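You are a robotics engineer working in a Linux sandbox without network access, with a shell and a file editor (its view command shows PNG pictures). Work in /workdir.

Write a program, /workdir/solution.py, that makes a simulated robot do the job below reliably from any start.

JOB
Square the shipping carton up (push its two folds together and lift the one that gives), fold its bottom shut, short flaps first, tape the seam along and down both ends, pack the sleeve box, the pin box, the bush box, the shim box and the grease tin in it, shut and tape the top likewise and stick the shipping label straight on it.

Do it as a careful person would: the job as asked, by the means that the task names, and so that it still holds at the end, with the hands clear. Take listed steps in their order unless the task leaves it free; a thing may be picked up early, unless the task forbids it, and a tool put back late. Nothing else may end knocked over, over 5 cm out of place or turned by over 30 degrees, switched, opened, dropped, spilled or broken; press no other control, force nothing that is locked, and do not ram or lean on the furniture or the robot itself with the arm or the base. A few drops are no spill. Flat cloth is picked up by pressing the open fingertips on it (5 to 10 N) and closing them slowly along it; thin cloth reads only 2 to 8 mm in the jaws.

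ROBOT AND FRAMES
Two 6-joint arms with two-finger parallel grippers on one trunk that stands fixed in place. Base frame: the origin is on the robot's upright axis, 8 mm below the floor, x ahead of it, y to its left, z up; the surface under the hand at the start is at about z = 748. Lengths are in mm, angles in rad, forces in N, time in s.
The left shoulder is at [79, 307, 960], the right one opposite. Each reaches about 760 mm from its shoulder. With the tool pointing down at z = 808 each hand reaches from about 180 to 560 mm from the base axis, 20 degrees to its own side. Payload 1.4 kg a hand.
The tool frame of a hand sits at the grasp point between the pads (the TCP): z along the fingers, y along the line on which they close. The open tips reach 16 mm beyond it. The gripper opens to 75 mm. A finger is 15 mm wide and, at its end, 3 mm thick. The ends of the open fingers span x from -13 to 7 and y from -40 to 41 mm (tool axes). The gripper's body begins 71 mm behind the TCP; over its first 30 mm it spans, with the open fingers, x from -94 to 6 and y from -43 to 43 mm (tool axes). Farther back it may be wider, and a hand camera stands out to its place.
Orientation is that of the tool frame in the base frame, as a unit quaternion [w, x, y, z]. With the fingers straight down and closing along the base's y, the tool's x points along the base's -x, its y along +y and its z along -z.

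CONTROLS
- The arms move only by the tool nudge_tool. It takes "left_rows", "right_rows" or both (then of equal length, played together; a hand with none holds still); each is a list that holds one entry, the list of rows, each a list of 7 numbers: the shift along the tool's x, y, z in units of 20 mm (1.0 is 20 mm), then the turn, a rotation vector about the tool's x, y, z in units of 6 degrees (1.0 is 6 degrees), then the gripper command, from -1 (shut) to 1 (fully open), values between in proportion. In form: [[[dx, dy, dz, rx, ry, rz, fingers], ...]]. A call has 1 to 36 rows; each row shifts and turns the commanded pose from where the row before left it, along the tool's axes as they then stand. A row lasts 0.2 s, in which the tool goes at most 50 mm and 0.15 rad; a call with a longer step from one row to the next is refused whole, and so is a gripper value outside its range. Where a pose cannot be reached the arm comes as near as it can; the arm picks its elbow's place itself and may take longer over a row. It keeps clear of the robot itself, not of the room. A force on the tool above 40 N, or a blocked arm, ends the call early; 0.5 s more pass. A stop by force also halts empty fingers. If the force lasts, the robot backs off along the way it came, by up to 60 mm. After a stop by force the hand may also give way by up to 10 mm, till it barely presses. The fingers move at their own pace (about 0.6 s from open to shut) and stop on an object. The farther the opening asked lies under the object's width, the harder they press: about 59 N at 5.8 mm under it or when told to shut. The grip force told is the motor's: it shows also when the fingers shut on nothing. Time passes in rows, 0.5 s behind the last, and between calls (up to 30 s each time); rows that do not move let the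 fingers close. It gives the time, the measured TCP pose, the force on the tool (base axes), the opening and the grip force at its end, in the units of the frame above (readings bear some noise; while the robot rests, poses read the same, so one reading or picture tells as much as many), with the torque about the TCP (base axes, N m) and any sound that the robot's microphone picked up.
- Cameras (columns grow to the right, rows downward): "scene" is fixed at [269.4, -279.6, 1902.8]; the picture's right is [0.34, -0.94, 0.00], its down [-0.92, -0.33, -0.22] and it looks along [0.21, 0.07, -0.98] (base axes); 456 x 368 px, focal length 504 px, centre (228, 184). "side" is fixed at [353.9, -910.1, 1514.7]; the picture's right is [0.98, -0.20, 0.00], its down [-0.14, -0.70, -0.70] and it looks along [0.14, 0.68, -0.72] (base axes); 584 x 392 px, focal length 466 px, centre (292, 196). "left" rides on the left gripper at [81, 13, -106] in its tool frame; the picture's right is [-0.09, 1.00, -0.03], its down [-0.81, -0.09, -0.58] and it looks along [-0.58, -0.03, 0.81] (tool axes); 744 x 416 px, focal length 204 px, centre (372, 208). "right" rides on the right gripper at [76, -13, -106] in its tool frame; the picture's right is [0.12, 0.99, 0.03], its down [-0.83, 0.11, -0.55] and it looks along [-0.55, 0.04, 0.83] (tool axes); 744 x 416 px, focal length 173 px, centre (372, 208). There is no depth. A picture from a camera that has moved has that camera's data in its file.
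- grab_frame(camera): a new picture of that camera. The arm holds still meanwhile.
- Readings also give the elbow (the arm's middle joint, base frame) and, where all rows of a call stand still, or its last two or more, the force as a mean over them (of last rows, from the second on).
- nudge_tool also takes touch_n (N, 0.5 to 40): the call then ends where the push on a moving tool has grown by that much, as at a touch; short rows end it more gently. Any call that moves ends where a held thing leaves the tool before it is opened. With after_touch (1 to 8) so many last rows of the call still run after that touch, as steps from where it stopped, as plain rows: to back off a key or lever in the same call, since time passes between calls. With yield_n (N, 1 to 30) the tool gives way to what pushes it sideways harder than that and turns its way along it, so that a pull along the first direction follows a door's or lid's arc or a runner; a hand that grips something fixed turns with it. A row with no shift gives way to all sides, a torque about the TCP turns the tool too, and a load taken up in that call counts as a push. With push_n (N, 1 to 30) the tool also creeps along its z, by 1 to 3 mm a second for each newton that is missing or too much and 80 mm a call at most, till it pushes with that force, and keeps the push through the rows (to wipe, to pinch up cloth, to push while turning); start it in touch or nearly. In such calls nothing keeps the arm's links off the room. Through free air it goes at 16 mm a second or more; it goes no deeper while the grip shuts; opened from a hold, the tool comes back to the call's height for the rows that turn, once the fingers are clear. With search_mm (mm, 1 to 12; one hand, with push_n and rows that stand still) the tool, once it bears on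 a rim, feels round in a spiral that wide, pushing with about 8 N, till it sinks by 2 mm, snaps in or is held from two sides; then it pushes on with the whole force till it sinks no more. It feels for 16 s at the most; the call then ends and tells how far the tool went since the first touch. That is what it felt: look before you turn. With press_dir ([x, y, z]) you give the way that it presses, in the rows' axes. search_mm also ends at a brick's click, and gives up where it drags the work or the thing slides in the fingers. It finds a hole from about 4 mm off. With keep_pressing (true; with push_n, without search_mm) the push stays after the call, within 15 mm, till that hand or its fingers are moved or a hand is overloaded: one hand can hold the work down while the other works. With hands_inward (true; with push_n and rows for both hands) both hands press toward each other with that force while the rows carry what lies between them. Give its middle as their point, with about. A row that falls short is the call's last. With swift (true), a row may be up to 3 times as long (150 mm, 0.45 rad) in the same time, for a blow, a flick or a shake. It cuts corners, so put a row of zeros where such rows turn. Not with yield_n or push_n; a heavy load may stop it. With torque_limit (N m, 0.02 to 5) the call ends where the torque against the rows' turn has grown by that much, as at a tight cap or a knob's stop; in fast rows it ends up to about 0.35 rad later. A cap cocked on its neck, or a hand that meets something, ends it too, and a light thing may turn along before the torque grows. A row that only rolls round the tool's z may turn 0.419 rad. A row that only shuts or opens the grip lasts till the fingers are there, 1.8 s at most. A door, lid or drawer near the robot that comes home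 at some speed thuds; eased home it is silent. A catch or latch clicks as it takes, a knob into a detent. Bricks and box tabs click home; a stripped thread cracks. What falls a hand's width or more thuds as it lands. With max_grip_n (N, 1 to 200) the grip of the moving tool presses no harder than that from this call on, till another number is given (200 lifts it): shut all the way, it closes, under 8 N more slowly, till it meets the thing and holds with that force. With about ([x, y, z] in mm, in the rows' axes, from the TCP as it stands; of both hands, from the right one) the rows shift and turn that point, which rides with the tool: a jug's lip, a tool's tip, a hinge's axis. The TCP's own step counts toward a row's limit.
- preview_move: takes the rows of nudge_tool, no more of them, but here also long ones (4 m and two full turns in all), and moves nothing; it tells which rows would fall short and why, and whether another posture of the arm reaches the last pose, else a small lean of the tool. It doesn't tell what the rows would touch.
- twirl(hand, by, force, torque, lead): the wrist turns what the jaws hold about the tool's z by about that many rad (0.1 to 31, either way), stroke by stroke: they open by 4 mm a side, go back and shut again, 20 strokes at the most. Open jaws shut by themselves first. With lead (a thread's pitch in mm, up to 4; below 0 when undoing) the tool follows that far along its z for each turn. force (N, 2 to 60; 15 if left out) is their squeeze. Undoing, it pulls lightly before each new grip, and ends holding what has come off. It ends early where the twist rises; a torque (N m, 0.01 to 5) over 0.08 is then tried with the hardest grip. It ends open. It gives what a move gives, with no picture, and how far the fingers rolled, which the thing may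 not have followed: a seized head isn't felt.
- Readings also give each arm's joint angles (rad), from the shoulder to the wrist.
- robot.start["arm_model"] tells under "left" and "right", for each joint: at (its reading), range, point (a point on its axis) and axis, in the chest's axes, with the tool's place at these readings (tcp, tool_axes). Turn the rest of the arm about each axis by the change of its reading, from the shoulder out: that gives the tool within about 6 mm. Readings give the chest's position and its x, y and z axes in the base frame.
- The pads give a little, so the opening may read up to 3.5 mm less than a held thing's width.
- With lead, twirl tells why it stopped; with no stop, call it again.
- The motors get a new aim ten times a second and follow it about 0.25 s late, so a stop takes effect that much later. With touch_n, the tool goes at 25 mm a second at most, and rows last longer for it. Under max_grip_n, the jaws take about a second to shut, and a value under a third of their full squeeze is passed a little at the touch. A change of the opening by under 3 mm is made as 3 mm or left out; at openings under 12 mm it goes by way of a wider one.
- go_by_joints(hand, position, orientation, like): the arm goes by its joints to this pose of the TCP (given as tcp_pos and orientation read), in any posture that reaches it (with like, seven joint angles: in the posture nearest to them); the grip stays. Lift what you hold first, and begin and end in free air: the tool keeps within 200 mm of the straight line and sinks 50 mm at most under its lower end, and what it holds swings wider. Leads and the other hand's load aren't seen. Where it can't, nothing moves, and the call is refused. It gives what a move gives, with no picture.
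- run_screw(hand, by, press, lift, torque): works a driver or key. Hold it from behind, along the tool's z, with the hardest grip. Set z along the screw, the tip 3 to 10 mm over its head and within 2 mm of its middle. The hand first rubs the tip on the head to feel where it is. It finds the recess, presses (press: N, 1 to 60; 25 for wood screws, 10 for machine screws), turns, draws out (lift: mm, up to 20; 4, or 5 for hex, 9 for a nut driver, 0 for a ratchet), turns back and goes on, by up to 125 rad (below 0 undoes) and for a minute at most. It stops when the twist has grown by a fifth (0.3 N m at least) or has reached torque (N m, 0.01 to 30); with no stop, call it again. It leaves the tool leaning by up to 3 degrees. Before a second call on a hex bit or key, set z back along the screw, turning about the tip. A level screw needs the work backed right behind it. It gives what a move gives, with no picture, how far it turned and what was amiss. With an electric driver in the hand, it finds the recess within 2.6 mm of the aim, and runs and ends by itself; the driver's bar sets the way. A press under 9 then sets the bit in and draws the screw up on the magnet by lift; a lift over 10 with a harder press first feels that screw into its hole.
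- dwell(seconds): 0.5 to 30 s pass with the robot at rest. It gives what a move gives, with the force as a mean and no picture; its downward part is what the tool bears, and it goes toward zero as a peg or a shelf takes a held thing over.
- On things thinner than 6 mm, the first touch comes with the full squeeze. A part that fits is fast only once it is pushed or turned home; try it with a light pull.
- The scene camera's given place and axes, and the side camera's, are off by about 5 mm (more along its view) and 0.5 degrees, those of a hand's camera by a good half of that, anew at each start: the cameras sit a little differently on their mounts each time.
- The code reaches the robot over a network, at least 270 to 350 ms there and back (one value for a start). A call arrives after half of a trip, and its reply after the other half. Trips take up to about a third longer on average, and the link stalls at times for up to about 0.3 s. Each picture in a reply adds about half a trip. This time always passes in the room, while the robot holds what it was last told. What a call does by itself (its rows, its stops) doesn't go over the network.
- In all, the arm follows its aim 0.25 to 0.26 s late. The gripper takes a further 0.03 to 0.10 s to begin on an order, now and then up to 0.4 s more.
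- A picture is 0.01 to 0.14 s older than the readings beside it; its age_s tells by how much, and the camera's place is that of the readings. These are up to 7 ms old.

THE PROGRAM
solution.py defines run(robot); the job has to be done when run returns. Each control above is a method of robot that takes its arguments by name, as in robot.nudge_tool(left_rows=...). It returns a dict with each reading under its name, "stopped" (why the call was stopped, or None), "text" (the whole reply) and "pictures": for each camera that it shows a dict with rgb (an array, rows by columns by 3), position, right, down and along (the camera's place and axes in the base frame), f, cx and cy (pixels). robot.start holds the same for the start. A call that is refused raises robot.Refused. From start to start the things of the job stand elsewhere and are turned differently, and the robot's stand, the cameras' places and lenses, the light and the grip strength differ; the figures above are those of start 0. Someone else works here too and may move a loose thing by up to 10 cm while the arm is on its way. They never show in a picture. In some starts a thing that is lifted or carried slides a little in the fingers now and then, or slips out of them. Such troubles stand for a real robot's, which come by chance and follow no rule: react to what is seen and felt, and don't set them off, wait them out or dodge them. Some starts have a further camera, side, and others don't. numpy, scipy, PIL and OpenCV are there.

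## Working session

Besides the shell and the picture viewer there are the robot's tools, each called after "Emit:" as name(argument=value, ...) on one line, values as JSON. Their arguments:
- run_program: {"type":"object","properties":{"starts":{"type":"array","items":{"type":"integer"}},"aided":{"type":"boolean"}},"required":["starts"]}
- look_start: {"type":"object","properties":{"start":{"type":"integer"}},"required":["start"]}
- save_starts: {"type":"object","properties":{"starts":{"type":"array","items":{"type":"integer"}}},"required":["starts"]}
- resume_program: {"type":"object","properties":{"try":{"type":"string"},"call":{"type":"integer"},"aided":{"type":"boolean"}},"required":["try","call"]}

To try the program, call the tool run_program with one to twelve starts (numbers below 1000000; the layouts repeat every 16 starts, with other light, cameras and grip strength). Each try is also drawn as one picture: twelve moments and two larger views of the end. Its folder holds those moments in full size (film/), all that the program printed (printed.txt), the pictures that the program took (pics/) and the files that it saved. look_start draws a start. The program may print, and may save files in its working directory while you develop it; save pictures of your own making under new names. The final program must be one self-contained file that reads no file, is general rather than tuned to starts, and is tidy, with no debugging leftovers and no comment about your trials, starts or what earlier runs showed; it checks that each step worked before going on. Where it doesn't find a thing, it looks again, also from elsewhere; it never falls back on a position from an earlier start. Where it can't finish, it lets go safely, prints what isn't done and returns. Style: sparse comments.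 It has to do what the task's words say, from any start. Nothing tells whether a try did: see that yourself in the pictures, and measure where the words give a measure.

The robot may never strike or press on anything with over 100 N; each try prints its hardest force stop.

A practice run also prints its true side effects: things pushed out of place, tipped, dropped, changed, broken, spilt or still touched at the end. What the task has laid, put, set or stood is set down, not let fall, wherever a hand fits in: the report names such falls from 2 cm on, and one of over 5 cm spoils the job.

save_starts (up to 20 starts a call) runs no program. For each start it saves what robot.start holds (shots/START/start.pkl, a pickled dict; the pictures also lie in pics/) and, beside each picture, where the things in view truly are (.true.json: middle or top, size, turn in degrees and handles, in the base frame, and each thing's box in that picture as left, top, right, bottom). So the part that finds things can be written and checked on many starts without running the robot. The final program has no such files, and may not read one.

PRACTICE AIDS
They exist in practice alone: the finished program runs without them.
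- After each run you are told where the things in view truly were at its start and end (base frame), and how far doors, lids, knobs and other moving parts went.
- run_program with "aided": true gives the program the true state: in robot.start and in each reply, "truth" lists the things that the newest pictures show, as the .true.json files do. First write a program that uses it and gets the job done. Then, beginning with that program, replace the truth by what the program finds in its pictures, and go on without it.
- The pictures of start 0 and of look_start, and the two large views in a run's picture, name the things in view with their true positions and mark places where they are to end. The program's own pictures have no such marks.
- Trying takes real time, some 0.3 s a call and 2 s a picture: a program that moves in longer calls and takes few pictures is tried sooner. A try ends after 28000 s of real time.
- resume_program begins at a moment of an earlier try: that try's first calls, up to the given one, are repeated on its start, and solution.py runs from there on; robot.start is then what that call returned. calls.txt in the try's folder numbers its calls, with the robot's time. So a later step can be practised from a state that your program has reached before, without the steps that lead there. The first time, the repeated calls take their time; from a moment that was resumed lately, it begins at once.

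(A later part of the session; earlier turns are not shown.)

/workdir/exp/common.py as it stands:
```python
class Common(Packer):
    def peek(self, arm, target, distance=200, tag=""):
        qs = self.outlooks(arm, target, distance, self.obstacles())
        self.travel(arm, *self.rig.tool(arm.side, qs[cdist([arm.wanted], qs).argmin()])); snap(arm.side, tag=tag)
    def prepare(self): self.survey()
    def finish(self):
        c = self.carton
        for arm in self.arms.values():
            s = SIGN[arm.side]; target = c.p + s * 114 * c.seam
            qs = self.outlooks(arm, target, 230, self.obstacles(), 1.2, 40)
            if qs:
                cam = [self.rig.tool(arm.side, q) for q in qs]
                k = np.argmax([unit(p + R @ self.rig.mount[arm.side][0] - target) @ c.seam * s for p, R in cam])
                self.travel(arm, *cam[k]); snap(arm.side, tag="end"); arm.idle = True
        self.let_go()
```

Emit:
run_program(starts=[309,310,311,312,313,314,315,316,317,318,319,320])

```text
start 309: the program ran to its end; ended at 1864 s after 805 calls; force stops 0; side effects: none; picture: runs/136_start309/film.png
truly, at the start (base frame, mm): shipping carton middle [347.0, -76.0, 751.0], turned -85.0 degrees; sleeve box middle [289.0, 115.0, 764.0], turned -4.0 degrees; shipping carton inside top [305.0, -80.0, 828.0], turned -85.0 degrees; pin box middle [309.0, 198.0, 764.0], turned 24.0 degrees; bush box middle [371.0, 390.0, 766.0], turned 45.0 degrees; shim box middle [406.0, 299.0, 762.0], turned -170.0 degrees; grease tin middle [262.0, 263.0, 764.0], turned -141.0 degrees; shipping label middle [432.0, 133.0, 824.0], turned -79.0 degrees; shipping carton left bottom flap middle [262.0, -48.0, 757.0], turned to 0.0 degrees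 (shut 90.0, open 0.0); shipping carton front bottom flap middle [261.0, -84.0, 751.0], turned to 0.0 degrees (shut 90.0, open 0.0); shipping carton left wall middle [344.0, -41.0, 757.0], turned to 2.0 degrees (shut 90.0, open 0.0); shipping carton left top flap middle [426.0, -35.0, 757.0], turned to 0.0 degrees (shut 90.0, open 0.0); shipping carton front top flap middle [433.0, -69.0, 751.0], turned to 0.0 degrees (shut 90.0, open 0.0); shipping carton back bottom flap middle [274.0, -233.0, 760.0], turned to 0.0 degrees (shut 90.0, open 0.0); label feeder middle [457.0, 138.0, 787.0], turned -79.0 degrees; shipping carton back wall middle [360.0, -226.0, 760.0], turned to 178.0 degrees (shut 90.0, open 0.0)
truly, at the end (base frame, mm): shipping carton middle [502.0, -169.0, 799.0], turned -51.0 degrees; sleeve box middle [410.0, -178.0, 771.0], turned 129.0 degrees; shipping carton inside top [442.0, -217.0, 757.0], turned -51.0 degrees; pin box middle [469.0, -257.0, 771.0], turned -50.0 degrees; bush box middle [395.0, -164.0, 802.0], turned 129.0 degrees; shim box middle [482.0, -265.0, 798.0], turned 130.0 degrees; grease tin middle [439.0, -217.0, 800.0], turned -13.0 degrees; shipping label middle [467.0, -193.0, 850.0], turned -141.0 degrees; shipping carton back top flap middle [411.0, -240.0, 847.0], turned to 90.2 degrees (shut 90.0, open 0.0); shipping carton back wall middle [381.0, -264.0, 799.0], turned to 89.4 degrees (shut 90.0, open 0.0); shipping carton right top flap middle [488.0, -273.0, 843.0], turned to 90.0 degrees (shut 90.0, open 0.0); shipping carton left top flap middle [395.0, -159.0, 843.0], turned to 90.0 degrees (shut 90.0, open 0.0); shipping carton right wall middle [512.0, -303.0, 799.0], turned to 90.6 degrees (shut 90.0, open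 0.0); shipping carton back bottom flap middle [411.0, -240.0, 751.0], turned to 90.0 degrees (shut 90.0, open 0.0); shipping carton front top flap middle [472.0, -193.0, 847.0], turned to 90.3 degrees (shut 90.0, open 0.0); shipping carton right bottom flap middle [488.0, -273.0, 755.0], turned to 89.7 degrees (shut 90.0, open 0.0)
truly, parts that move: shipping carton left bottom flap turns from 90 (shut) to 0 (open) degrees: 0 at the start, 0 to 151 on the way, 89.7 at the end; shipping carton front bottom flap turns from 90 (shut) to 0 (open) degrees: 0 at the start, 0 to 90.3 on the way, 90 at the end; shipping carton left wall turns from 90 (shut) to 0 (open) degrees: 2 at the start, 2 to 92.4 on the way, 90.6 at the end; shipping carton left top flap turns from 90 (shut) to 0 (open) degrees: 0 at the start, -0.4 to 106.2 on the way, 90 at the end; shipping carton front top flap turns from 90 (shut) to 0 (open) degrees: 0 at the start, -0.2 to 90.3 on the way, 90.3 at the end; shipping carton back bottom flap turns from 90 (shut) to 0 (open) degrees: 0 at the start, -1.4 to 90.3 on the way, 90 at the end; shipping carton back wall turns from 90 (shut) to 0 (open) degrees: 178 at the start, 45 to 178 on the way, 89.4 at the end; shipping carton right bottom flap turns from 90 (shut) to 0 (open) degrees: -0 at the start, -1.4 to 150.1 on the way, 89.7 at the end

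start 310: the program ran to its end; ended at 1662 s after 749 calls; force stops 0; side effects: none; picture: runs/136_start310/film.png
truly, at the start (base frame, mm): sleeve box middle [406.0, 142.0, 762.0], turned -83.0 degrees; shipping carton inside top [469.0, -99.0, 826.0], turned -80.0 degrees; pin box middle [507.0, 183.0, 762.0], turned 64.0 degrees; bush box middle [390.0, 277.0, 764.0], turned 160.0 degrees; shim box middle [563.0, 117.0, 761.0], turned 174.0 degrees; grease tin middle [547.0, 291.0, 763.0], turned 33.0 degrees; shipping label middle [667.0, 138.0, 823.0], turned -92.0 degrees; shipping carton front bottom flap middle [426.0, -107.0, 750.0], turned to 0.0 degrees (shut 90.0, open 0.0); shipping carton left bottom flap middle [423.0, -72.0, 756.0], turned to 0.0 degrees (shut 90.0, open 0.0); shipping carton back bottom flap middle [453.0, -255.0, 759.0], turned to 0.0 degrees (shut 90.0, open 0.0); shipping carton left wall middle [504.0, -57.0, 756.0], turned to 2.0 degrees (shut 90.0, open 0.0); shipping carton back wall middle [538.0, -239.0, 759.0], turned to 178.0 degrees (shut 90.0, open 0.0); shipping carton left top flap middle [585.0, -42.0, 756.0], turned to 0.0 degrees (shut 90.0, open 0.0); shipping carton front top flap middle [595.0, -76.0, 750.0], turned to 0.0 degrees (shut 90.0, open 0.0); shipping carton back top flap middle [623.0, -223.0, 759.0], turned to 0.0 degrees (shut 90.0, open 0.0)
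truly, at the end (base frame, mm): shipping carton middle [524.0, -164.0, 798.0], turned -50.0 degrees; sleeve box middle [433.0, -182.0, 769.0], turned -49.0 degrees; shipping carton inside top [465.0, -213.0, 756.0], turned -50.0 degrees; bush box middle [419.0, -165.0, 800.0], turned 131.0 degrees; shim box middle [504.0, -270.0, 797.0], turned 131.0 degrees; shipping label middle [496.0, -189.0, 848.0], turned -140.0 degrees; shipping carton back top flap middle [434.0, -236.0, 846.0], turned to 90.1 degrees (shut 90.0, open 0.0); shipping carton back wall middle [405.0, -261.0, 798.0], turned to 88.9 degrees (shut 90.0, open 0.0); shipping carton right top flap middle [512.0, -268.0, 842.0], turned to 90.0 degrees (shut 90.0, open 0.0); shipping carton left top flap middle [416.0, -156.0, 842.0], turned to 90.0 degrees (shut 90.0, open 0.0); shipping carton right wall middle [536.0, -298.0, 798.0], turned to 91.1 degrees (shut 90.0, open 0.0); shipping carton back bottom flap middle [434.0, -236.0, 750.0], turned to 90.0 degrees (shut 90.0, open 0.0); shipping carton front top flap middle [495.0, -188.0, 846.0], turned to 90.3 degrees (shut 90.0, open 0.0); red tape gun middle [538.0, -493.0, 777.0], turned -21.0 degrees; shipping carton left wall middle [392.0, -127.0, 798.0], turned to 91.1 degrees (shut 90.0, open 0.0); shipping carton left bottom flap middle [416.0, -156.0, 753.0], turned to 89.7 degrees (shut 90.0, open 0.0)
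truly, parts that move: shipping carton front bottom flap turns from 90 (shut) to 0 (open) degrees: 0 at the start, -0.8 to 90.3 on the way, 90 at the end; shipping carton left bottom flap turns from 90 (shut) to 0 (open) degrees: 0 at the start, 0 to 151.7 on the way, 89.7 at the end; shipping carton back bottom flap turns from 90 (shut) to 0 (open) degrees: 0 at the start, -1.8 to 90.4 on the way, 90 at the end; shipping carton left wall turns from 90 (shut) to 0 (open) degrees: 2 at the start, 2 to 135 on the way, 91.1 at the end; shipping carton back wall turns from 90 (shut) to 0 (open) degrees: 178 at the start, 45 to 178 on the way, 88.9 at the end; shipping carton left top flap turns from 90 (shut) to 0 (open) degrees: 0 at the start, -1.3 to 109.1 on the way, 90 at the end; shipping carton front top flap turns from 90 (shut) to 0 (open) degrees: 0 at the start, -0.4 to 90.3 on the way, 90.3 at the end; shipping carton back top flap turns from 90 (shut) to 0 (open) degrees: 0 at the start, 0 to 90.3 on the way, 90.1 at the end

start 311: the program ran to its end; ended at 1686 s after 763 calls; force stops 0; side effects: none; picture: runs/136_start311/film.png
truly, at the start (base frame, mm): shipping carton middle [420.0, -171.0, 732.0], turned -89.0 degrees; sleeve box middle [406.0, 61.0, 744.0], turned -161.0 degrees; shipping carton inside top [378.0, -172.0, 809.0], turned -89.0 degrees; pin box middle [397.0, 159.0, 744.0], turned -80.0 degrees; bush box middle [484.0, 234.0, 746.0], turned 162.0 degrees; shim box middle [304.0, 177.0, 743.0], turned -47.0 degrees; grease tin middle [305.0, 94.0, 746.0], turned 114.0 degrees; shipping label middle [575.0, 121.0, 806.0], turned -85.0 degrees; shipping carton left bottom flap middle [337.0, -137.0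, 739.0], turned to 0.0 degrees (shut 90.0, open 0.0); shipping carton front bottom flap middle [333.0, -172.0, 732.0], turned to 0.0 degrees (shut 90.0, open 0.0); shipping carton left wall middle [419.0, -136.0, 739.0], turned to 2.0 degrees (shut 90.0, open 0.0); shipping carton back bottom flap middle [335.0, -322.0, 741.0], turned to 0.0 degrees (shut 90.0, open 0.0); shipping carton left top flap middle [502.0, -135.0, 739.0], turned to 0.0 degrees (shut 90.0, open 0.0); shipping carton front top flap middle [506.0, -170.0, 732.0], turned to 0.0 degrees (shut 90.0, open 0.0); shipping carton back wall middle [422.0, -321.0, 741.0], turned to 178.0 degrees (shut 90.0, open 0.0); shipping carton back top flap middle [508.0, -320.0, 741.0], turned to 0.0 degrees (shut 90.0, open 0.0)
truly, at the end (base frame, mm): shipping carton middle [497.0, -157.0, 780.0], turned -50.0 degrees; sleeve box middle [407.0, -176.0, 751.0], turned -52.0 degrees; shipping carton inside top [438.0, -206.0, 738.0], turned -50.0 degrees; pin box middle [470.0, -246.0, 751.0], turned -52.0 degrees; bush box middle [393.0, -161.0, 780.0], turned -52.0 degrees; shim box middle [479.0, -262.0, 777.0], turned 128.0 degrees; grease tin middle [437.0, -212.0, 780.0], turned -110.0 degrees; shipping label middle [466.0, -189.0, 830.0], turned -141.0 degrees; shipping carton back top flap middle [410.0, -233.0, 828.0], turned to 90.2 degrees (shut 90.0, open 0.0); shipping carton back wall middle [380.0, -257.0, 780.0], turned to 90.8 degrees (shut 90.0, open 0.0); shipping carton right top flap middle [486.0, -264.0, 825.0], turned to 90.0 degrees (shut 90.0, open 0.0); red tape gun middle [430.0, -532.0, 759.0], turned -36.0 degrees; shipping carton left top flap middle [392.0, -150.0, 825.0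], turned to 90.0 degrees (shut 90.0, open 0.0); shipping carton back bottom flap middle [410.0, -233.0, 732.0], turned to 90.0 degrees (shut 90.0, open 0.0); shipping carton front top flap middle [468.0, -182.0, 828.0], turned to 90.3 degrees (shut 90.0, open 0.0); shipping carton left wall middle [367.0, -121.0, 780.0], turned to 89.2 degrees (shut 90.0, open 0.0)
truly, parts that move: shipping carton left bottom flap turns from 90 (shut) to 0 (open) degrees: 0 at the start, 0 to 149.8 on the way, 89.7 at the end; shipping carton front bottom flap turns from 90 (shut) to 0 (open) degrees: 0 at the start, 0 to 90 on the way, 90 at the end; shipping carton left wall turns from 90 (shut) to 0 (open) degrees: 2 at the start, 2 to 135 on the way, 89.2 at the end; shipping carton back bottom flap turns from 90 (shut) to 0 (open) degrees: 0 at the start, -1.2 to 90.3 on the way, 90 at the end; shipping carton left top flap turns from 90 (shut) to 0 (open) degrees: 0 at the start, 0 to 105.2 on the way, 90 at the end; shipping carton front top flap turns from 90 (shut) to 0 (open) degrees: 0 at the start, -1.5 to 90.3 on the way, 90.3 at the end; shipping carton back wall turns from 90 (shut) to 0 (open) degrees: 178 at the start, 45 to 178 on the way, 90.8 at the end; shipping carton back top flap turns from 90 (shut) to 0 (open) degrees: 0 at the start, 0 to 90.3 on the way, 90.2 at the end

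start 312: the program ran to its end; ended at 1875 s after 876 calls; force stops 0; side effects: none; picture: runs/136_start312/film.png
truly, at the start (base frame, mm): sleeve box middle [582.0, 61.0, 757.0], turned 64.0 degrees; shipping carton inside top [488.0, -92.0, 822.0], turned -105.0 degrees; pin box middle [452.0, 152.0, 757.0], turned 93.0 degrees; bush box middle [462.0, 59.0, 759.0], turned -179.0 degrees; shim box middle [529.0, 276.0, 756.0], turned 32.0 degrees; grease tin middle [654.0, 263.0, 759.0], turned 18.0 degrees; shipping label middle [732.0, 102.0, 819.0], turned -60.0 degrees; shipping carton front bottom flap middle [445.0, -81.0, 745.0], turned to 0.0 degrees (shut 90.0, open 0.0); shipping carton left bottom flap middle [458.0, -48.0, 752.0], turned to 0.0 degrees (shut 90.0, open 0.0); shipping carton back bottom flap middle [406.0, -226.0, 754.0], turned to 0.0 degrees (shut 90.0, open 0.0); shipping carton right bottom flap middle [401.0, -261.0, 748.0], turned to -0.0 degrees (shut 90.0, open 0.0); shipping carton left wall middle [538.0, -69.0, 752.0], turned to 2.0 degrees (shut 90.0, open 0.0); shipping carton back wall middle [490.0, -248.0, 754.0], turned to 178.0 degrees (shut 90.0, open 0.0); shipping carton left top flap middle [617.0, -91.0, 752.0], turned to 0.0 degrees (shut 90.0, open 0.0); shipping carton front top flap middle [612.0, -126.0, 745.0], turned to 0.0 degrees (shut 90.0, open 0.0); shipping carton back top flap middle [573.0, -271.0, 754.0], turned to 0.0 degrees (shut 90.0, open 0.0)
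truly, at the end (base frame, mm): shipping carton middle [523.0, -160.0, 793.0], turned -49.0 degrees; sleeve box middle [431.0, -176.0, 764.0], turned 131.0 degrees; shipping carton inside top [465.0, -210.0, 751.0], turned -49.0 degrees; pin box middle [495.0, -247.0, 764.0], turned 131.0 degrees; bush box middle [420.0, -161.0, 794.0], turned 131.0 degrees; shim box middle [505.0, -264.0, 791.0], turned 131.0 degrees; grease tin middle [463.0, -210.0, 794.0], turned -31.0 degrees; shipping label middle [492.0, -195.0, 843.0], turned -140.0 degrees; shipping carton back wall middle [405.0, -259.0, 793.0], turned to 89.4 degrees (shut 90.0, open 0.0); shipping carton back top flap middle [434.0, -234.0, 841.0], turned to 90.2 degrees (shut 90.0, open 0.0); shipping carton right top flap middle [513.0, -265.0, 838.0], turned to 90.0 degrees (shut 90.0, open 0.0); shipping carton left top flap middle [416.0, -154.0, 838.0], turned to 90.0 degrees (shut 90.0, open 0.0); shipping carton back bottom flap middle [434.0, -234.0, 745.0], turned to 90.0 degrees (shut 90.0, open 0.0); shipping carton front top flap middle [494.0, -185.0, 841.0], turned to 90.3 degrees (shut 90.0, open 0.0); shipping carton left wall middle [391.0, -125.0, 793.0], turned to 90.6 degrees (shut 90.0, open 0.0); shipping carton left bottom flap middle [416.0, -154.0, 749.0], turned to 89.7 degrees (shut 90.0, open 0.0)
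truly, parts that move: shipping carton front bottom flap turns from 90 (shut) to 0 (open) degrees: 0 at the start, 0 to 90.4 on the way, 90 at the end; shipping carton left bottom flap turns from 90 (shut) to 0 (open) degrees: 0 at the start, 0 to 153.2 on the way, 89.7 at the end; shipping carton back bottom flap turns from 90 (shut) to 0 (open) degrees: 0 at the start, -1.3 to 90.4 on the way, 90 at the end; shipping carton right bottom flap turns from 90 (shut) to 0 (open) degrees: -0 at the start, -0 to 151.4 on the way, 89.7 at the end; shipping carton left wall turns from 90 (shut) to 0 (open) degrees: 2 at the start, 2 to 135 on the way, 90.6 at the end; shipping carton back wall turns from 90 (shut) to 0 (open) degrees: 178 at the start, 45 to 178 on the way, 89.4 at the end; shipping carton left top flap turns from 90 (shut) to 0 (open) degrees: 0 at the start, -1 to 106.7 on the way, 90 at the end; shipping carton front top flap turns from 90 (shut) to 0 (open) degrees: 0 at the start, -0.7 to 90.3 on the way, 90.3 at the end

start 313: the program ran to its end; ended at 1725 s after 804 calls; force stops 0; side effects: none; picture: runs/136_start313/film.png
truly, at the start (base frame, mm): shipping carton middle [510.0, -198.0, 742.0], turned -76.0 degrees; sleeve box middle [391.0, 7.0, 754.0], turned 149.0 degrees; shipping carton inside top [470.0, -209.0, 819.0], turned -76.0 degrees; pin box middle [339.0, 101.0, 754.0], turned -10.0 degrees; bush box middle [364.0, 198.0, 756.0], turned 12.0 degrees; shim box middle [470.0, 105.0, 753.0], turned -93.0 degrees; grease tin middle [489.0, -14.0, 756.0], turned -78.0 degrees; shipping label middle [579.0, 40.0, 816.0], turned -74.0 degrees; shipping carton left bottom flap middle [422.0, -184.0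, 749.0], turned to 0.0 degrees (shut 90.0, open 0.0); shipping carton front bottom flap middle [427.0, -219.0, 742.0], turned to 0.0 degrees (shut 90.0, open 0.0); shipping carton back bottom flap middle [463.0, -365.0, 751.0], turned to 0.0 degrees (shut 90.0, open 0.0); shipping carton left wall middle [502.0, -164.0, 749.0], turned to 2.0 degrees (shut 90.0, open 0.0); shipping carton back wall middle [547.0, -344.0, 751.0], turned to 178.0 degrees (shut 90.0, open 0.0); shipping carton left top flap middle [582.0, -144.0, 749.0], turned to 0.0 degrees (shut 90.0, open 0.0); shipping carton front top flap middle [594.0, -177.0, 742.0], turned to 0.0 degrees (shut 90.0, open 0.0); shipping carton back top flap middle [631.0, -323.0, 751.0], turned to 0.0 degrees (shut 90.0, open 0.0)
truly, at the end (base frame, mm): shipping carton middle [520.0, -157.0, 790.0], turned -50.0 degrees; sleeve box middle [430.0, -171.0, 761.0], turned -50.0 degrees; shipping carton inside top [461.0, -206.0, 748.0], turned -50.0 degrees; pin box middle [494.0, -245.0, 761.0], turned -49.0 degrees; shim box middle [503.0, -259.0, 788.0], turned 132.0 degrees; grease tin middle [462.0, -209.0, 790.0], turned -123.0 degrees; shipping label middle [494.0, -190.0, 840.0], turned -139.0 degrees; shipping carton back top flap middle [432.0, -232.0, 838.0], turned to 90.2 degrees (shut 90.0, open 0.0); shipping carton back wall middle [403.0, -257.0, 790.0], turned to 90.7 degrees (shut 90.0, open 0.0); shipping carton right top flap middle [508.0, -264.0, 835.0], turned to 90.0 degrees (shut 90.0, open 0.0); shipping carton left top flap middle [414.0, -150.0, 835.0], turned to 90.0 degrees (shut 90.0, open 0.0); shipping carton back bottom flap middle [432.0, -232.0, 742.0], turned to 90.0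 degrees (shut 90.0, open 0.0); shipping carton front top flap middle [491.0, -181.0, 838.0], turned to 90.3 degrees (shut 90.0, open 0.0); red tape gun middle [556.0, -522.0, 769.0], turned 41.0 degrees; shipping carton left wall middle [390.0, -121.0, 790.0], turned to 89.3 degrees (shut 90.0, open 0.0); shipping carton left bottom flap middle [414.0, -150.0, 746.0], turned to 89.7 degrees (shut 90.0, open 0.0)
truly, parts that move: shipping carton left bottom flap turns from 90 (shut) to 0 (open) degrees: 0 at the start, -0.4 to 151.5 on the way, 89.7 at the end; shipping carton front bottom flap turns from 90 (shut) to 0 (open) degrees: 0 at the start, 0 to 90.4 on the way, 90 at the end; shipping carton back bottom flap turns from 90 (shut) to 0 (open) degrees: 0 at the start, -2.5 to 90.4 on the way, 90 at the end; shipping carton left wall turns from 90 (shut) to 0 (open) degrees: 2 at the start, 2 to 135 on the way, 89.3 at the end; shipping carton back wall turns from 90 (shut) to 0 (open) degrees: 178 at the start, 45 to 178 on the way, 90.7 at the end; shipping carton left top flap turns from 90 (shut) to 0 (open) degrees: 0 at the start, 0 to 106.4 on the way, 90 at the end; shipping carton front top flap turns from 90 (shut) to 0 (open) degrees: 0 at the start, -0.6 to 90.3 on the way, 90.3 at the end; shipping carton back top flap turns from 90 (shut) to 0 (open) degrees: 0 at the start, -7.1 to 90.3 on the way, 90.2 at the end

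start 314: the program ran to its end; ended at 1886 s after 831 calls; force stops 0; side effects: none; picture: runs/136_start314/film.png
truly, at the start (base frame, mm): shipping carton middle [459.0, -211.0, 747.0], turned -78.0 degrees; sleeve box middle [384.0, 128.0, 759.0], turned -108.0 degrees; shipping carton inside top [418.0, -220.0, 823.0], turned -78.0 degrees; pin box middle [414.0, 221.0, 759.0], turned -4.0 degrees; bush box middle [375.0, -12.0, 761.0], turned 80.0 degrees; shim box middle [562.0, 192.0, 758.0], turned -158.0 degrees; grease tin middle [514.0, -18.0, 761.0], turned -13.0 degrees; shipping label middle [599.0, 51.0, 820.0], turned -91.0 degrees; shipping carton left bottom flap middle [371.0, -194.0, 753.0], turned to 0.0 degrees (shut 90.0, open 0.0); shipping carton front bottom flap middle [375.0, -229.0, 747.0], turned to 0.0 degrees (shut 90.0, open 0.0); shipping carton left wall middle [452.0, -176.0, 753.0], turned to 2.0 degrees (shut 90.0, open 0.0); shipping carton back bottom flap middle [407.0, -375.0, 756.0], turned to 0.0 degrees (shut 90.0, open 0.0); shipping carton back wall middle [491.0, -357.0, 756.0], turned to 178.0 degrees (shut 90.0, open 0.0); shipping carton left top flap middle [533.0, -159.0, 753.0], turned to 0.0 degrees (shut 90.0, open 0.0); shipping carton front top flap middle [544.0, -192.0, 747.0], turned to 0.0 degrees (shut 90.0, open 0.0); shipping carton back top flap middle [576.0, -339.0, 756.0], turned to 0.0 degrees (shut 90.0, open 0.0)
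truly, at the end (base frame, mm): shipping carton middle [507.0, -155.0, 795.0], turned -49.0 degrees; sleeve box middle [410.0, -170.0, 766.0], turned -49.0 degrees; shipping carton inside top [448.0, -206.0, 753.0], turned -49.0 degrees; pin box middle [480.0, -246.0, 766.0], turned -49.0 degrees; bush box middle [401.0, -158.0, 797.0], turned 131.0 degrees; shipping label middle [476.0, -185.0, 845.0], turned -139.0 degrees; shipping carton back top flap middle [419.0, -231.0, 843.0], turned to 90.1 degrees (shut 90.0, open 0.0); shipping carton back wall middle [390.0, -256.0, 795.0], turned to 90.2 degrees (shut 90.0, open 0.0); shipping carton right top flap middle [497.0, -262.0, 839.0], turned to 90.0 degrees (shut 90.0, open 0.0); red tape gun middle [457.0, -582.0, 774.0], turned 48.0 degrees; shipping carton left top flap middle [401.0, -150.0, 839.0], turned to 90.0 degrees (shut 90.0, open 0.0); shipping carton back bottom flap middle [419.0, -231.0, 747.0], turned to 90.0 degrees (shut 90.0, open 0.0); shipping carton front top flap middle [478.0, -180.0, 843.0], turned to 90.3 degrees (shut 90.0, open 0.0); shipping carton left wall middle [376.0, -121.0, 795.0], turned to 89.8 degrees (shut 90.0, open 0.0); shipping carton left bottom flap middle [401.0, -150.0, 750.0], turned to 89.7 degrees (shut 90.0, open 0.0); shipping carton front bottom flap middle [478.0, -180.0, 747.0], turned to 90.0 degrees (shut 90.0, open 0.0)
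truly, parts that move: shipping carton left bottom flap turns from 90 (shut) to 0 (open) degrees: 0 at the start, -0.2 to 149.6 on the way, 89.7 at the end; shipping carton front bottom flap turns from 90 (shut) to 0 (open) degrees: 0 at the start, 0 to 90.3 on the way, 90 at the end; shipping carton left wall turns from 90 (shut) to 0 (open) degrees: 2 at the start, 2 to 135 on the way, 89.8 at the end; shipping carton back bottom flap turns from 90 (shut) to 0 (open) degrees: 0 at the start, -2 to 90.3 on the way, 90 at the end; shipping carton back wall turns from 90 (shut) to 0 (open) degrees: 178 at the start, 45 to 178 on the way, 90.2 at the end; shipping carton left top flap turns from 90 (shut) to 0 (open) degrees: 0 at the start, 0 to 107.9 on the way, 90 at the end; shipping carton front top flap turns from 90 (shut) to 0 (open) degrees: 0 at the start, -0.3 to 90.3 on the way, 90.3 at the end; shipping carton back top flap turns from 90 (shut) to 0 (open) degrees: 0 at the start, -6 to 90.3 on the way, 90.1 at the end

start 315: the program ran to its end; ended at 1827 s after 820 calls; force stops 0; side effects: none; picture: runs/136_start315/film.png
truly, at the start (base frame, mm): shipping carton middle [452.0, -324.0, 736.0], turned -99.0 degrees; sleeve box middle [344.0, -115.0, 748.0], turned -22.0 degrees; shipping carton inside top [411.0, -317.0, 813.0], turned -99.0 degrees; pin box middle [356.0, -5.0, 748.0], turned -13.0 degrees; bush box middle [387.0, 83.0, 750.0], turned 176.0 degrees; shim box middle [513.0, 121.0, 747.0], turned 78.0 degrees; grease tin middle [465.0, -124.0, 750.0], turned -170.0 degrees; shipping label middle [613.0, -49.0, 809.0], turned -95.0 degrees; shipping carton left bottom flap middle [377.0, -276.0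, 743.0], turned to 0.0 degrees (shut 90.0, open 0.0); shipping carton front bottom flap middle [367.0, -310.0, 736.0], turned to 0.0 degrees (shut 90.0, open 0.0); shipping carton back bottom flap middle [343.0, -457.0, 745.0], turned to 0.0 degrees (shut 90.0, open 0.0); shipping carton left wall middle [458.0, -289.0, 743.0], turned to 2.0 degrees (shut 90.0, open 0.0); shipping carton back wall middle [428.0, -472.0, 745.0], turned to 178.0 degrees (shut 90.0, open 0.0); shipping carton left top flap middle [539.0, -303.0, 743.0], turned to 0.0 degrees (shut 90.0, open 0.0); shipping carton front top flap middle [538.0, -338.0, 736.0], turned to 0.0 degrees (shut 90.0, open 0.0); shipping carton back top flap middle [513.0, -486.0, 745.0], turned to 0.0 degrees (shut 90.0, open 0.0)
truly, at the end (base frame, mm): shipping carton middle [527.0, -201.0, 784.0], turned -50.0 degrees; sleeve box middle [434.0, -216.0, 755.0], turned -50.0 degrees; shipping carton inside top [468.0, -250.0, 742.0], turned -50.0 degrees; pin box middle [498.0, -288.0, 755.0], turned 130.0 degrees; bush box middle [424.0, -200.0, 785.0], turned 130.0 degrees; shim box middle [505.0, -298.0, 782.0], turned 130.0 degrees; grease tin middle [466.0, -248.0, 784.0], turned 23.0 degrees; shipping label middle [497.0, -229.0, 835.0], turned -141.0 degrees; shipping carton back top flap middle [438.0, -274.0, 832.0], turned to 90.0 degrees (shut 90.0, open 0.0); shipping carton back wall middle [408.0, -298.0, 784.0], turned to 89.5 degrees (shut 90.0, open 0.0); shipping carton right top flap middle [515.0, -306.0, 829.0], turned to 89.7 degrees (shut 90.0, open 0.0); shipping carton left top flap middle [420.0, -193.0, 829.0], turned to 89.7 degrees (shut 90.0, open 0.0); shipping carton front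 top flap middle [498.0, -225.0, 832.0], turned to 89.8 degrees (shut 90.0, open 0.0); shipping carton back bottom flap middle [438.0, -274.0, 736.0], turned to 90.0 degrees (shut 90.0, open 0.0); shipping carton left wall middle [396.0, -164.0, 784.0], turned to 90.5 degrees (shut 90.0, open 0.0); shipping carton left bottom flap middle [420.0, -193.0, 740.0], turned to 89.7 degrees (shut 90.0, open 0.0)
truly, parts that move: shipping carton left bottom flap turns from 90 (shut) to 0 (open) degrees: 0 at the start, 0 to 154.7 on the way, 89.7 at the end; shipping carton front bottom flap turns from 90 (shut) to 0 (open) degrees: 0 at the start, 0 to 90.4 on the way, 90 at the end; shipping carton back bottom flap turns from 90 (shut) to 0 (open) degrees: 0 at the start, -0.7 to 90.3 on the way, 90 at the end; shipping carton left wall turns from 90 (shut) to 0 (open) degrees: 2 at the start, 2 to 135 on the way, 90.5 at the end; shipping carton back wall turns from 90 (shut) to 0 (open) degrees: 178 at the start, 45 to 178 on the way, 89.5 at the end; shipping carton left top flap turns from 90 (shut) to 0 (open) degrees: 0 at the start, -0.3 to 107.9 on the way, 89.7 at the end; shipping carton front top flap turns from 90 (shut) to 0 (open) degrees: 0 at the start, -0.1 to 89.8 on the way, 89.8 at the end; shipping carton back top flap turns from 90 (shut) to 0 (open) degrees: 0 at the start, -0.6 to 90.3 on the way, 90 at the end

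start 316: the program ran to its end; ended at 1817 s after 831 calls; force stops 0; side effects: none; picture: runs/136_start316/film.png
truly, at the start (base frame, mm): shipping carton middle [515.0, -272.0, 741.0], turned -108.0 degrees; sleeve box middle [403.0, -51.0, 754.0], turned -31.0 degrees; shipping carton inside top [475.0, -259.0, 818.0], turned -108.0 degrees; pin box middle [361.0, 77.0, 754.0], turned 43.0 degrees; bush box middle [452.0, 43.0, 757.0], turned -81.0 degrees; shim box middle [524.0, 59.0, 753.0], turned 9.0 degrees; grease tin middle [633.0, -161.0, 754.0], turned 27.0 degrees; shipping label middle [605.0, -46.0, 815.0], turned -94.0 degrees; shipping carton front bottom flap middle [433.0, -245.0, 741.0], turned to 0.0 degrees (shut 90.0, open 0.0); shipping carton left bottom flap middle [447.0, -213.0, 748.0], turned to 0.0 degrees (shut 90.0, open 0.0); shipping carton back bottom flap middle [386.0, -388.0, 750.0], turned to 0.0 degrees (shut 90.0, open 0.0); shipping carton left wall middle [526.0, -239.0, 748.0], turned to 2.0 degrees (shut 90.0, open 0.0); shipping carton right bottom flap middle [379.0, -422.0, 744.0], turned to -0.0 degrees (shut 90.0, open 0.0); shipping carton back wall middle [468.0, -414.0, 750.0], turned to 178.0 degrees (shut 90.0, open 0.0); shipping carton right wall middle [457.0, -448.0, 744.0], turned to 2.0 degrees (shut 90.0, open 0.0); shipping carton left top flap middle [604.0, -264.0, 748.0], turned to 0.0 degrees (shut 90.0, open 0.0)
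truly, at the end (base frame, mm): shipping carton middle [519.0, -200.0, 789.0], turned -50.0 degrees; sleeve box middle [427.0, -213.0, 762.0], turned 130.0 degrees; shipping carton inside top [460.0, -249.0, 747.0], turned -50.0 degrees; pin box middle [497.0, -293.0, 762.0], turned -50.0 degrees; bush box middle [417.0, -200.0, 793.0], turned 130.0 degrees; grease tin middle [456.0, -248.0, 791.0], turned -23.0 degrees; shipping label middle [491.0, -231.0, 840.0], turned -140.0 degrees; shipping carton back top flap middle [431.0, -275.0, 838.0], turned to 90.1 degrees (shut 90.0, open 0.0); shipping carton back wall middle [402.0, -300.0, 789.0], turned to 90.8 degrees (shut 90.0, open 0.0); shipping carton right top flap middle [507.0, -307.0, 834.0], turned to 90.0 degrees (shut 90.0, open 0.0); shipping carton left top flap middle [413.0, -193.0, 834.0], turned to 90.0 degrees (shut 90.0, open 0.0); shipping carton front top flap middle [489.0, -224.0, 837.0], turned to 90.3 degrees (shut 90.0, open 0.0); shipping carton back bottom flap middle [431.0, -275.0, 741.0], turned to 90.0 degrees (shut 90.0, open 0.0); shipping carton right wall middle [532.0, -336.0, 789.0], turned to 89.2 degrees (shut 90.0, open 0.0); shipping carton left wall middle [388.0, -164.0, 789.0], turned to 89.2 degrees (shut 90.0, open 0.0); shipping carton right bottom flap middle [507.0, -307.0, 745.0], turned to 89.7 degrees (shut 90.0, open 0.0)
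truly, parts that move: shipping carton front bottom flap turns from 90 (shut) to 0 (open) degrees: 0 at the start, 0 to 90.3 on the way, 90 at the end; shipping carton left bottom flap turns from 90 (shut) to 0 (open) degrees: 0 at the start, 0 to 151.8 on the way, 89.7 at the end; shipping carton back bottom flap turns from 90 (shut) to 0 (open) degrees: 0 at the start, -1.4 to 90.4 on the way, 90 at the end; shipping carton left wall turns from 90 (shut) to 0 (open) degrees: 2 at the start, 2 to 92.4 on the way, 89.2 at the end; shipping carton right bottom flap turns from 90 (shut) to 0 (open) degrees: -0 at the start, -1 to 147.8 on the way, 89.7 at the end; shipping carton back wall turns from 90 (shut) to 0 (open) degrees: 178 at the start, 45 to 178 on the way, 90.8 at the end; shipping carton right wall turns from 90 (shut) to 0 (open) degrees: 2 at the start, 2 to 135 on the way, 89.2 at the end; shipping carton left top flap turns from 90 (shut) to 0 (open) degrees: 0 at the start, -1 to 105.8 on the way, 90 at the end

start 317: the program ran to its end; ended at 1730 s after 771 calls; force stops 0; side effects: none; picture: runs/136_start317/film.png
truly, at the start (base frame, mm): shipping carton middle [320.0, -278.0, 733.0], turned -86.0 degrees; sleeve box middle [295.0, 148.0, 745.0], turned 82.0 degrees; shipping carton inside top [278.0, -281.0, 810.0], turned -86.0 degrees; pin box middle [274.0, -9.0, 745.0], turned -126.0 degrees; bush box middle [305.0, -85.0, 747.0], turned -161.0 degrees; shim box middle [399.0, 52.0, 744.0], turned 124.0 degrees; grease tin middle [394.0, 139.0, 745.0], turned -50.0 degrees; shipping label middle [522.0, -1.0, 807.0], turned -99.0 degrees; shipping carton left wall middle [318.0, -243.0, 740.0], turned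 to 2.0 degrees (shut 90.0, open 0.0); shipping carton left top flap middle [400.0, -237.0, 740.0], turned to 0.0 degrees (shut 90.0, open 0.0); shipping carton front top flap middle [407.0, -272.0, 733.0], turned to 0.0 degrees (shut 90.0, open 0.0); shipping carton left bottom flap middle [236.0, -249.0, 740.0], turned to 0.0 degrees (shut 90.0, open 0.0); shipping carton front bottom flap middle [234.0, -284.0, 733.0], turned to 0.0 degrees (shut 90.0, open 0.0); shipping carton back wall middle [331.0, -428.0, 742.0], turned to 178.0 degrees (shut 90.0, open 0.0); shipping carton back top flap middle [417.0, -422.0, 742.0], turned to 0.0 degrees (shut 90.0, open 0.0); shipping carton back bottom flap middle [244.0, -434.0, 742.0], turned to 0.0 degrees (shut 90.0, open 0.0)
truly, at the end (base frame, mm): shipping carton middle [528.0, -159.0, 781.0], turned -50.0 degrees; shipping carton inside top [468.0, -208.0, 739.0], turned -50.0 degrees; pin box middle [500.0, -252.0, 752.0], turned 131.0 degrees; bush box middle [422.0, -156.0, 781.0], turned 130.0 degrees; shim box middle [509.0, -261.0, 778.0], turned -50.0 degrees; grease tin middle [464.0, -208.0, 779.0], turned -95.0 degrees; shipping label middle [498.0, -190.0, 832.0], turned -141.0 degrees; shipping carton back top flap middle [440.0, -235.0, 829.0], turned to 90.2 degrees (shut 90.0, open 0.0); shipping carton back wall middle [411.0, -259.0, 781.0], turned to 91.0 degrees (shut 90.0, open 0.0); shipping carton right top flap middle [516.0, -266.0, 826.0], turned to 90.0 degrees (shut 90.0, open 0.0); shipping carton left top flap middle [423.0, -152.0, 826.0], turned to 90.0 degrees (shut 90.0, open 0.0); shipping carton right wall middle [540.0, -295.0, 781.0], turned to 89.0 degrees (shut 90.0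, open 0.0); shipping carton back bottom flap middle [440.0, -235.0, 733.0], turned to 90.0 degrees (shut 90.0, open 0.0); shipping carton front top flap middle [498.0, -183.0, 829.0], turned to 90.3 degrees (shut 90.0, open 0.0); shipping carton right bottom flap middle [516.0, -266.0, 737.0], turned to 89.7 degrees (shut 90.0, open 0.0); shipping carton left wall middle [398.0, -123.0, 781.0], turned to 89.0 degrees (shut 90.0, open 0.0)
truly, parts that move: shipping carton left wall turns from 90 (shut) to 0 (open) degrees: 2 at the start, 2 to 92.2 on the way, 89 at the end; shipping carton left top flap turns from 90 (shut) to 0 (open) degrees: 0 at the start, -0.4 to 111.2 on the way, 90 at the end; shipping carton front top flap turns from 90 (shut) to 0 (open) degrees: 0 at the start, -0.3 to 90.3 on the way, 90.3 at the end; shipping carton left bottom flap turns from 90 (shut) to 0 (open) degrees: 0 at the start, -0.1 to 148.4 on the way, 89.7 at the end; shipping carton front bottom flap turns from 90 (shut) to 0 (open) degrees: 0 at the start, -1.4 to 90.3 on the way, 90 at the end; shipping carton back wall turns from 90 (shut) to 0 (open) degrees: 178 at the start, 45 to 178 on the way, 91 at the end; shipping carton back top flap turns from 90 (shut) to 0 (open) degrees: 0 at the start, -0.5 to 90.3 on the way, 90.2 at the end; shipping carton back bottom flap turns from 90 (shut) to 0 (open) degrees: 0 at the start, -1.2 to 90.3 on the way, 90 at the end

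start 318: the program ran to its end; ended at 1839 s after 819 calls; force stops 0; side effects: none; picture: runs/136_start318/film.png
truly, at the start (base frame, mm): sleeve box middle [386.0, 37.0, 746.0], turned 12.0 degrees; shipping carton inside top [521.0, -104.0, 809.0], turned -139.0 degrees; pin box middle [517.0, 218.0, 746.0], turned 42.0 degrees; bush box middle [377.0, -60.0, 748.0], turned -61.0 degrees; shim box middle [374.0, 175.0, 745.0], turned 177.0 degrees; grease tin middle [551.0, 60.0, 745.0], turned -4.0 degrees; shipping label middle [691.0, 65.0, 806.0], turned -81.0 degrees; shipping carton back bottom flap middle [379.0, -169.0, 742.0], turned to 0.0 degrees (shut 90.0, open 0.0); shipping carton right bottom flap middle [355.0, -195.0, 735.0], turned to -0.0 degrees (shut 90.0, open 0.0); shipping carton back wall middle [436.0, -234.0, 742.0], turned to 178.0 degrees (shut 90.0, open 0.0); shipping carton right wall middle [409.0, -257.0, 735.0], turned to 2.0 degrees (shut 90.0, open 0.0); shipping carton right top flap middle [463.0, -319.0, 735.0], turned to -0.0 degrees (shut 90.0, open 0.0); shipping carton back top flap middle [492.0, -299.0, 742.0], turned to 0.0 degrees (shut 90.0, open 0.0); shipping carton front bottom flap middle [492.0, -70.0, 733.0], turned to 0.0 degrees (shut 90.0, open 0.0); shipping carton left bottom flap middle [521.0, -50.0, 739.0], turned to 0.0 degrees (shut 90.0, open 0.0); shipping carton left wall middle [575.0, -113.0, 739.0], turned to 2.0 degrees (shut 90.0, open 0.0)
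truly, at the end (base frame, mm): shipping carton middle [503.0, -165.0, 781.0], turned -51.0 degrees; sleeve box middle [406.0, -178.0, 753.0], turned 129.0 degrees; shipping carton inside top [444.0, -214.0, 739.0], turned -51.0 degrees; pin box middle [475.0, -256.0, 753.0], turned -50.0 degrees; bush box middle [399.0, -166.0, 785.0], turned 129.0 degrees; shim box middle [482.0, -266.0, 782.0], turned 129.0 degrees; grease tin middle [441.0, -216.0, 782.0], turned -126.0 degrees; shipping label middle [476.0, -193.0, 831.0], turned -140.0 degrees; shipping carton back top flap middle [413.0, -238.0, 829.0], turned to 90.1 degrees (shut 90.0, open 0.0); shipping carton back wall middle [384.0, -262.0, 781.0], turned to 89.9 degrees (shut 90.0, open 0.0); shipping carton right top flap middle [490.0, -270.0, 825.0], turned to 90.0 degrees (shut 90.0, open 0.0); shipping carton left top flap middle [397.0, -157.0, 825.0], turned to 90.0 degrees (shut 90.0, open 0.0); shipping carton right wall middle [514.0, -300.0, 781.0], turned to 90.1 degrees (shut 90.0, open 0.0); shipping carton back bottom flap middle [413.0, -238.0, 733.0], turned to 90.0 degrees (shut 90.0, open 0.0); red tape gun middle [499.0, -562.0, 760.0], turned 49.0 degrees; shipping carton front top flap middle [473.0, -189.0, 829.0], turned to 90.3 degrees (shut 90.0, open 0.0)
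truly, parts that move: shipping carton back bottom flap turns from 90 (shut) to 0 (open) degrees: 0 at the start, -1.2 to 90.4 on the way, 90 at the end; shipping carton right bottom flap turns from 90 (shut) to 0 (open) degrees: -0 at the start, -0 to 152.3 on the way, 89.7 at the end; shipping carton back wall turns from 90 (shut) to 0 (open) degrees: 178 at the start, 45 to 178 on the way, 89.9 at the end; shipping carton right wall turns from 90 (shut) to 0 (open) degrees: 2 at the start, 2 to 135 on the way, 90.1 at the end; shipping carton right top flap turns from 90 (shut) to 0 (open) degrees: -0 at the start, -1.5 to 108.2 on the way, 90 at the end; shipping carton back top flap turns from 90 (shut) to 0 (open) degrees: 0 at the start, 0 to 90.3 on the way, 90.1 at the end; shipping carton front bottom flap turns from 90 (shut) to 0 (open) degrees: 0 at the start, 0 to 90.4 on the way, 90 at the end; shipping carton left bottom flap turns from 90 (shut) to 0 (open) degrees: 0 at the start, 0 to 150.7 on the way, 89.7 at the end

start 319: the program ran to its end; ended at 1849 s after 858 calls; force stops 0; side effects: none; picture: runs/136_start319/film.png
truly, at the start (base frame, mm): shipping carton middle [508.0, -172.0, 739.0], turned -105.0 degrees; sleeve box middle [316.0, -39.0, 753.0], turned -126.0 degrees; shipping carton inside top [467.0, -161.0, 816.0], turned -105.0 degrees; pin box middle [378.0, 89.0, 753.0], turned 8.0 degrees; bush box middle [392.0, 238.0, 755.0], turned -2.0 degrees; shim box middle [538.0, 181.0, 751.0], turned -29.0 degrees; grease tin middle [413.0, 13.0, 753.0], turned 114.0 degrees; shipping label middle [561.0, 33.0, 813.0], turned -92.0 degrees; shipping carton back bottom flap middle [386.0, -295.0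, 748.0], turned to 0.0 degrees (shut 90.0, open 0.0); shipping carton front bottom flap middle [425.0, -150.0, 739.0], turned to 0.0 degrees (shut 90.0, open 0.0); shipping carton left bottom flap middle [437.0, -117.0, 746.0], turned to 0.0 degrees (shut 90.0, open 0.0); shipping carton right bottom flap middle [381.0, -330.0, 742.0], turned to -0.0 degrees (shut 90.0, open 0.0); shipping carton back wall middle [470.0, -317.0, 748.0], turned to 178.0 degrees (shut 90.0, open 0.0); shipping carton left wall middle [517.0, -138.0, 746.0], turned to 2.0 degrees (shut 90.0, open 0.0); shipping carton right wall middle [461.0, -351.0, 742.0], turned to 2.0 degrees (shut 90.0, open 0.0); shipping carton back top flap middle [553.0, -339.0, 748.0], turned to 0.0 degrees (shut 90.0, open 0.0)
truly, at the end (base frame, mm): shipping carton middle [505.0, -167.0, 787.0], turned -51.0 degrees; sleeve box middle [413.0, -175.0, 760.0], turned -51.0 degrees; shipping carton inside top [445.0, -215.0, 745.0], turned -51.0 degrees; pin box middle [476.0, -255.0, 760.0], turned -51.0 degrees; bush box middle [399.0, -165.0, 792.0], turned -51.0 degrees; grease tin middle [444.0, -216.0, 790.0], turned 12.0 degrees; shipping label middle [476.0, -192.0, 838.0], turned -140.0 degrees; shipping carton back top flap middle [414.0, -238.0, 835.0], turned to 90.2 degrees (shut 90.0, open 0.0); shipping carton back wall middle [384.0, -262.0, 787.0], turned to 89.3 degrees (shut 90.0, open 0.0); shipping carton right top flap middle [491.0, -271.0, 832.0], turned to 90.0 degrees (shut 90.0, open 0.0); shipping carton left top flap middle [397.0, -158.0, 832.0], turned to 90.0 degrees (shut 90.0, open 0.0); shipping carton right wall middle [515.0, -301.0, 787.0], turned to 90.7 degrees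 (shut 90.0, open 0.0); shipping carton back bottom flap middle [414.0, -238.0, 739.0], turned to 90.0 degrees (shut 90.0, open 0.0); shipping carton front top flap middle [475.0, -191.0, 835.0], turned to 90.3 degrees (shut 90.0, open 0.0); shipping carton right bottom flap middle [491.0, -271.0, 743.0], turned to 89.7 degrees (shut 90.0, open 0.0); shipping carton left wall middle [374.0, -128.0, 787.0], turned to 90.7 degrees (shut 90.0, open 0.0)
truly, parts that move: shipping carton back bottom flap turns from 90 (shut) to 0 (open) degrees: 0 at the start, -2 to 90.4 on the way, 90 at the end; shipping carton front bottom flap turns from 90 (shut) to 0 (open) degrees: 0 at the start, 0 to 90.4 on the way, 90 at the end; shipping carton left bottom flap turns from 90 (shut) to 0 (open) degrees: 0 at the start, 0 to 150.9 on the way, 89.7 at the end; shipping carton right bottom flap turns from 90 (shut) to 0 (open) degrees: -0 at the start, -1.8 to 152.7 on the way, 89.7 at the end; shipping carton back wall turns from 90 (shut) to 0 (open) degrees: 178 at the start, 45 to 178 on the way, 89.3 at the end; shipping carton left wall turns from 90 (shut) to 0 (open) degrees: 2 at the start, 2 to 92.4 on the way, 90.7 at the end; shipping carton right wall turns from 90 (shut) to 0 (open) degrees: 2 at the start, 2 to 135 on the way, 90.7 at the end; shipping carton back top flap turns from 90 (shut) to 0 (open) degrees: 0 at the start, 0 to 90.3 on the way, 90.2 at the end

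start 320: the program ran to its end; ended at 1771 s after 819 calls; force stops 0; side effects: none; picture: runs/136_start320/film.png
truly, at the start (base frame, mm): sleeve box middle [539.0, -131.0, 762.0], turned 173.0 degrees; shipping carton inside top [496.0, -296.0, 826.0], turned -112.0 degrees; pin box middle [407.0, 14.0, 762.0], turned -2.0 degrees; bush box middle [411.0, 147.0, 764.0], turned 132.0 degrees; shim box middle [615.0, 108.0, 761.0], turned -66.0 degrees; grease tin middle [473.0, -54.0, 762.0], turned -70.0 degrees; shipping label middle [618.0, -21.0, 823.0], turned -89.0 degrees; shipping carton left bottom flap middle [472.0, -249.0, 756.0], turned to 0.0 degrees (shut 90.0, open 0.0); shipping carton front bottom flap middle [455.0, -280.0, 749.0], turned to 0.0 degrees (shut 90.0, open 0.0); shipping carton back bottom flap middle [400.0, -419.0, 758.0], turned to 0.0 degrees (shut 90.0, open 0.0); shipping carton left wall middle [549.0, -279.0, 756.0], turned to 2.0 degrees (shut 90.0, open 0.0); shipping carton right bottom flap middle [391.0, -453.0, 752.0], turned to -0.0 degrees (shut 90.0, open 0.0); shipping carton back wall middle [480.0, -451.0, 758.0], turned to 178.0 degrees (shut 90.0, open 0.0); shipping carton right wall middle [467.0, -484.0, 752.0], turned to 2.0 degrees (shut 90.0, open 0.0); shipping carton left top flap middle [625.0, -310.0, 756.0], turned to 0.0 degrees (shut 90.0, open 0.0); shipping carton front top flap middle [616.0, -344.0, 749.0], turned to 0.0 degrees (shut 90.0, open 0.0)
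truly, at the end (base frame, mm): shipping carton middle [504.0, -176.0, 797.0], turned -53.0 degrees; sleeve box middle [410.0, -184.0, 769.0], turned -53.0 degrees; shipping carton inside top [443.0, -223.0, 755.0], turned -53.0 degrees; pin box middle [470.0, -262.0, 769.0], turned -52.0 degrees; shim box middle [480.0, -274.0, 796.0], turned -53.0 degrees; grease tin middle [439.0, -222.0, 797.0], turned 119.0 degrees; shipping label middle [472.0, -206.0, 848.0], turned -142.0 degrees; shipping carton back top flap middle [411.0, -245.0, 846.0], turned to 90.1 degrees (shut 90.0, open 0.0); shipping carton back wall middle [381.0, -268.0, 797.0], turned to 89.2 degrees (shut 90.0, open 0.0); shipping carton right top flap middle [488.0, -280.0, 842.0], turned to 90.0 degrees (shut 90.0, open 0.0); shipping carton left top flap middle [397.0, -164.0, 842.0], turned to 90.0 degrees (shut 90.0, open 0.0); shipping carton right wall middle [510.0, -311.0, 797.0], turned to 90.8 degrees (shut 90.0, open 0.0); shipping carton back bottom flap middle [411.0, -245.0, 749.0], turned to 90.0 degrees (shut 90.0, open 0.0); shipping carton front top flap middle [474.0, -199.0, 845.0], turned to 90.3 degrees (shut 90.0, open 0.0); shipping carton right bottom flap middle [488.0, -280.0, 753.0], turned to 89.7 degrees (shut 90.0, open 0.0); shipping carton left wall middle [375.0, -133.0, 797.0], turned to 90.8 degrees (shut 90.0, open 0.0)
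truly, parts that move: shipping carton left bottom flap turns from 90 (shut) to 0 (open) degrees: 0 at the start, -0.1 to 150.5 on the way, 89.7 at the end; shipping carton front bottom flap turns from 90 (shut) to 0 (open) degrees: 0 at the start, 0 to 90.3 on the way, 90 at the end; shipping carton back bottom flap turns from 90 (shut) to 0 (open) degrees: 0 at the start, -1.6 to 90.3 on the way, 90 at the end; shipping carton left wall turns from 90 (shut) to 0 (open) degrees: 2 at the start, 2 to 92.4 on the way, 90.8 at the end; shipping carton right bottom flap turns from 90 (shut) to 0 (open) degrees: -0 at the start, -0 to 147.6 on the way, 89.7 at the end; shipping carton back wall turns from 90 (shut) to 0 (open) degrees: 178 at the start, 45 to 178 on the way, 89.2 at the end; shipping carton right wall turns from 90 (shut) to 0 (open) degrees: 2 at the start, 2 to 135 on the way, 90.8 at the end; shipping carton left top flap turns from 90 (shut) to 0 (open) degrees: 0 at the start, -1.3 to 109.5 on the way, 90 at the end
```

```bash
cd /workdir && cmp solution.py /tmp/final_135.py && cmp solution.py runs/136_start320/solution.py && echo "solution is the one that ran"; wc -c runs/136_*/printed.txt | tail -13; python3 - <<'E'
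import cv2,glob,numpy as np
ims=[]
for d in sorted(glob.glob('/workdir/runs/136_*')):
    i=cv2.imread(sorted(glob.glob(d+'/film/*.png'))[-1])[:,90:550]
    i=(255*(cv2.resize(i,None,fx=.8,fy=.8,interpolation=cv2.INTER_AREA)/255)**.75).astype(np.uint8)
    cv2.putText(i,d[-3:],(3,16),0,.6,(0,255,255),2);ims.append(i)
cv2.imwrite('/workdir/v/ends136.png',np.vstack([np.hstack(ims[k:k+4]) for k in (0,4,8)]))
E
cat tools/ends.py
```

```text
solution is the one that ran
0 runs/136_start309/printed.txt
0 runs/136_start310/printed.txt
0 runs/136_start311/printed.txt
0 runs/136_start312/printed.txt
0 runs/136_start313/printed.txt
0 runs/136_start314/printed.txt
0 runs/136_start315/printed.txt
0 runs/136_start316/printed.txt
0 runs/136_start317/printed.txt
0 runs/136_start318/printed.txt
0 runs/136_start319/printed.txt
0 runs/136_start320/printed.txt
0 total
#!/usr/bin/env python3
"""ends.py RUN:START... : rectified end walls, colour stretched"""
exec(open('/workdir/tools/common.py').read())
ims=[]
for r in sys.argv[1:]:
    c=state(r,'finish')[2].carton
    for v in load(r,'end'):
        im=ortho(v,c.p+s0*0 if 0 else c.p+SIGN[v.name]*112*c.seam,np.c_[SIGN[v.name]*c.ahead,EZ,SIGN[v.name]*c.seam],-65,65,-62,62,2.2,10000).astype(np.float32)
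        core=im[40:-40,20:-20].reshape(-1,3);m=np.median(core,0)
        im=np.clip(128+(im-m)*(330/m.mean()),0,255).astype(np.uint8).copy()
        for z in (-50,-25,0,25,50): cv2.line(im,(0,int((62-z)*2.2)),(12,int((62-z)*2.2)),(255,0,0),2)
        cv2.putText(im,r+v.name,(25,15),0,.5,(255,255,0));ims.append(im)
tile(ims,4,gamma=1)
```

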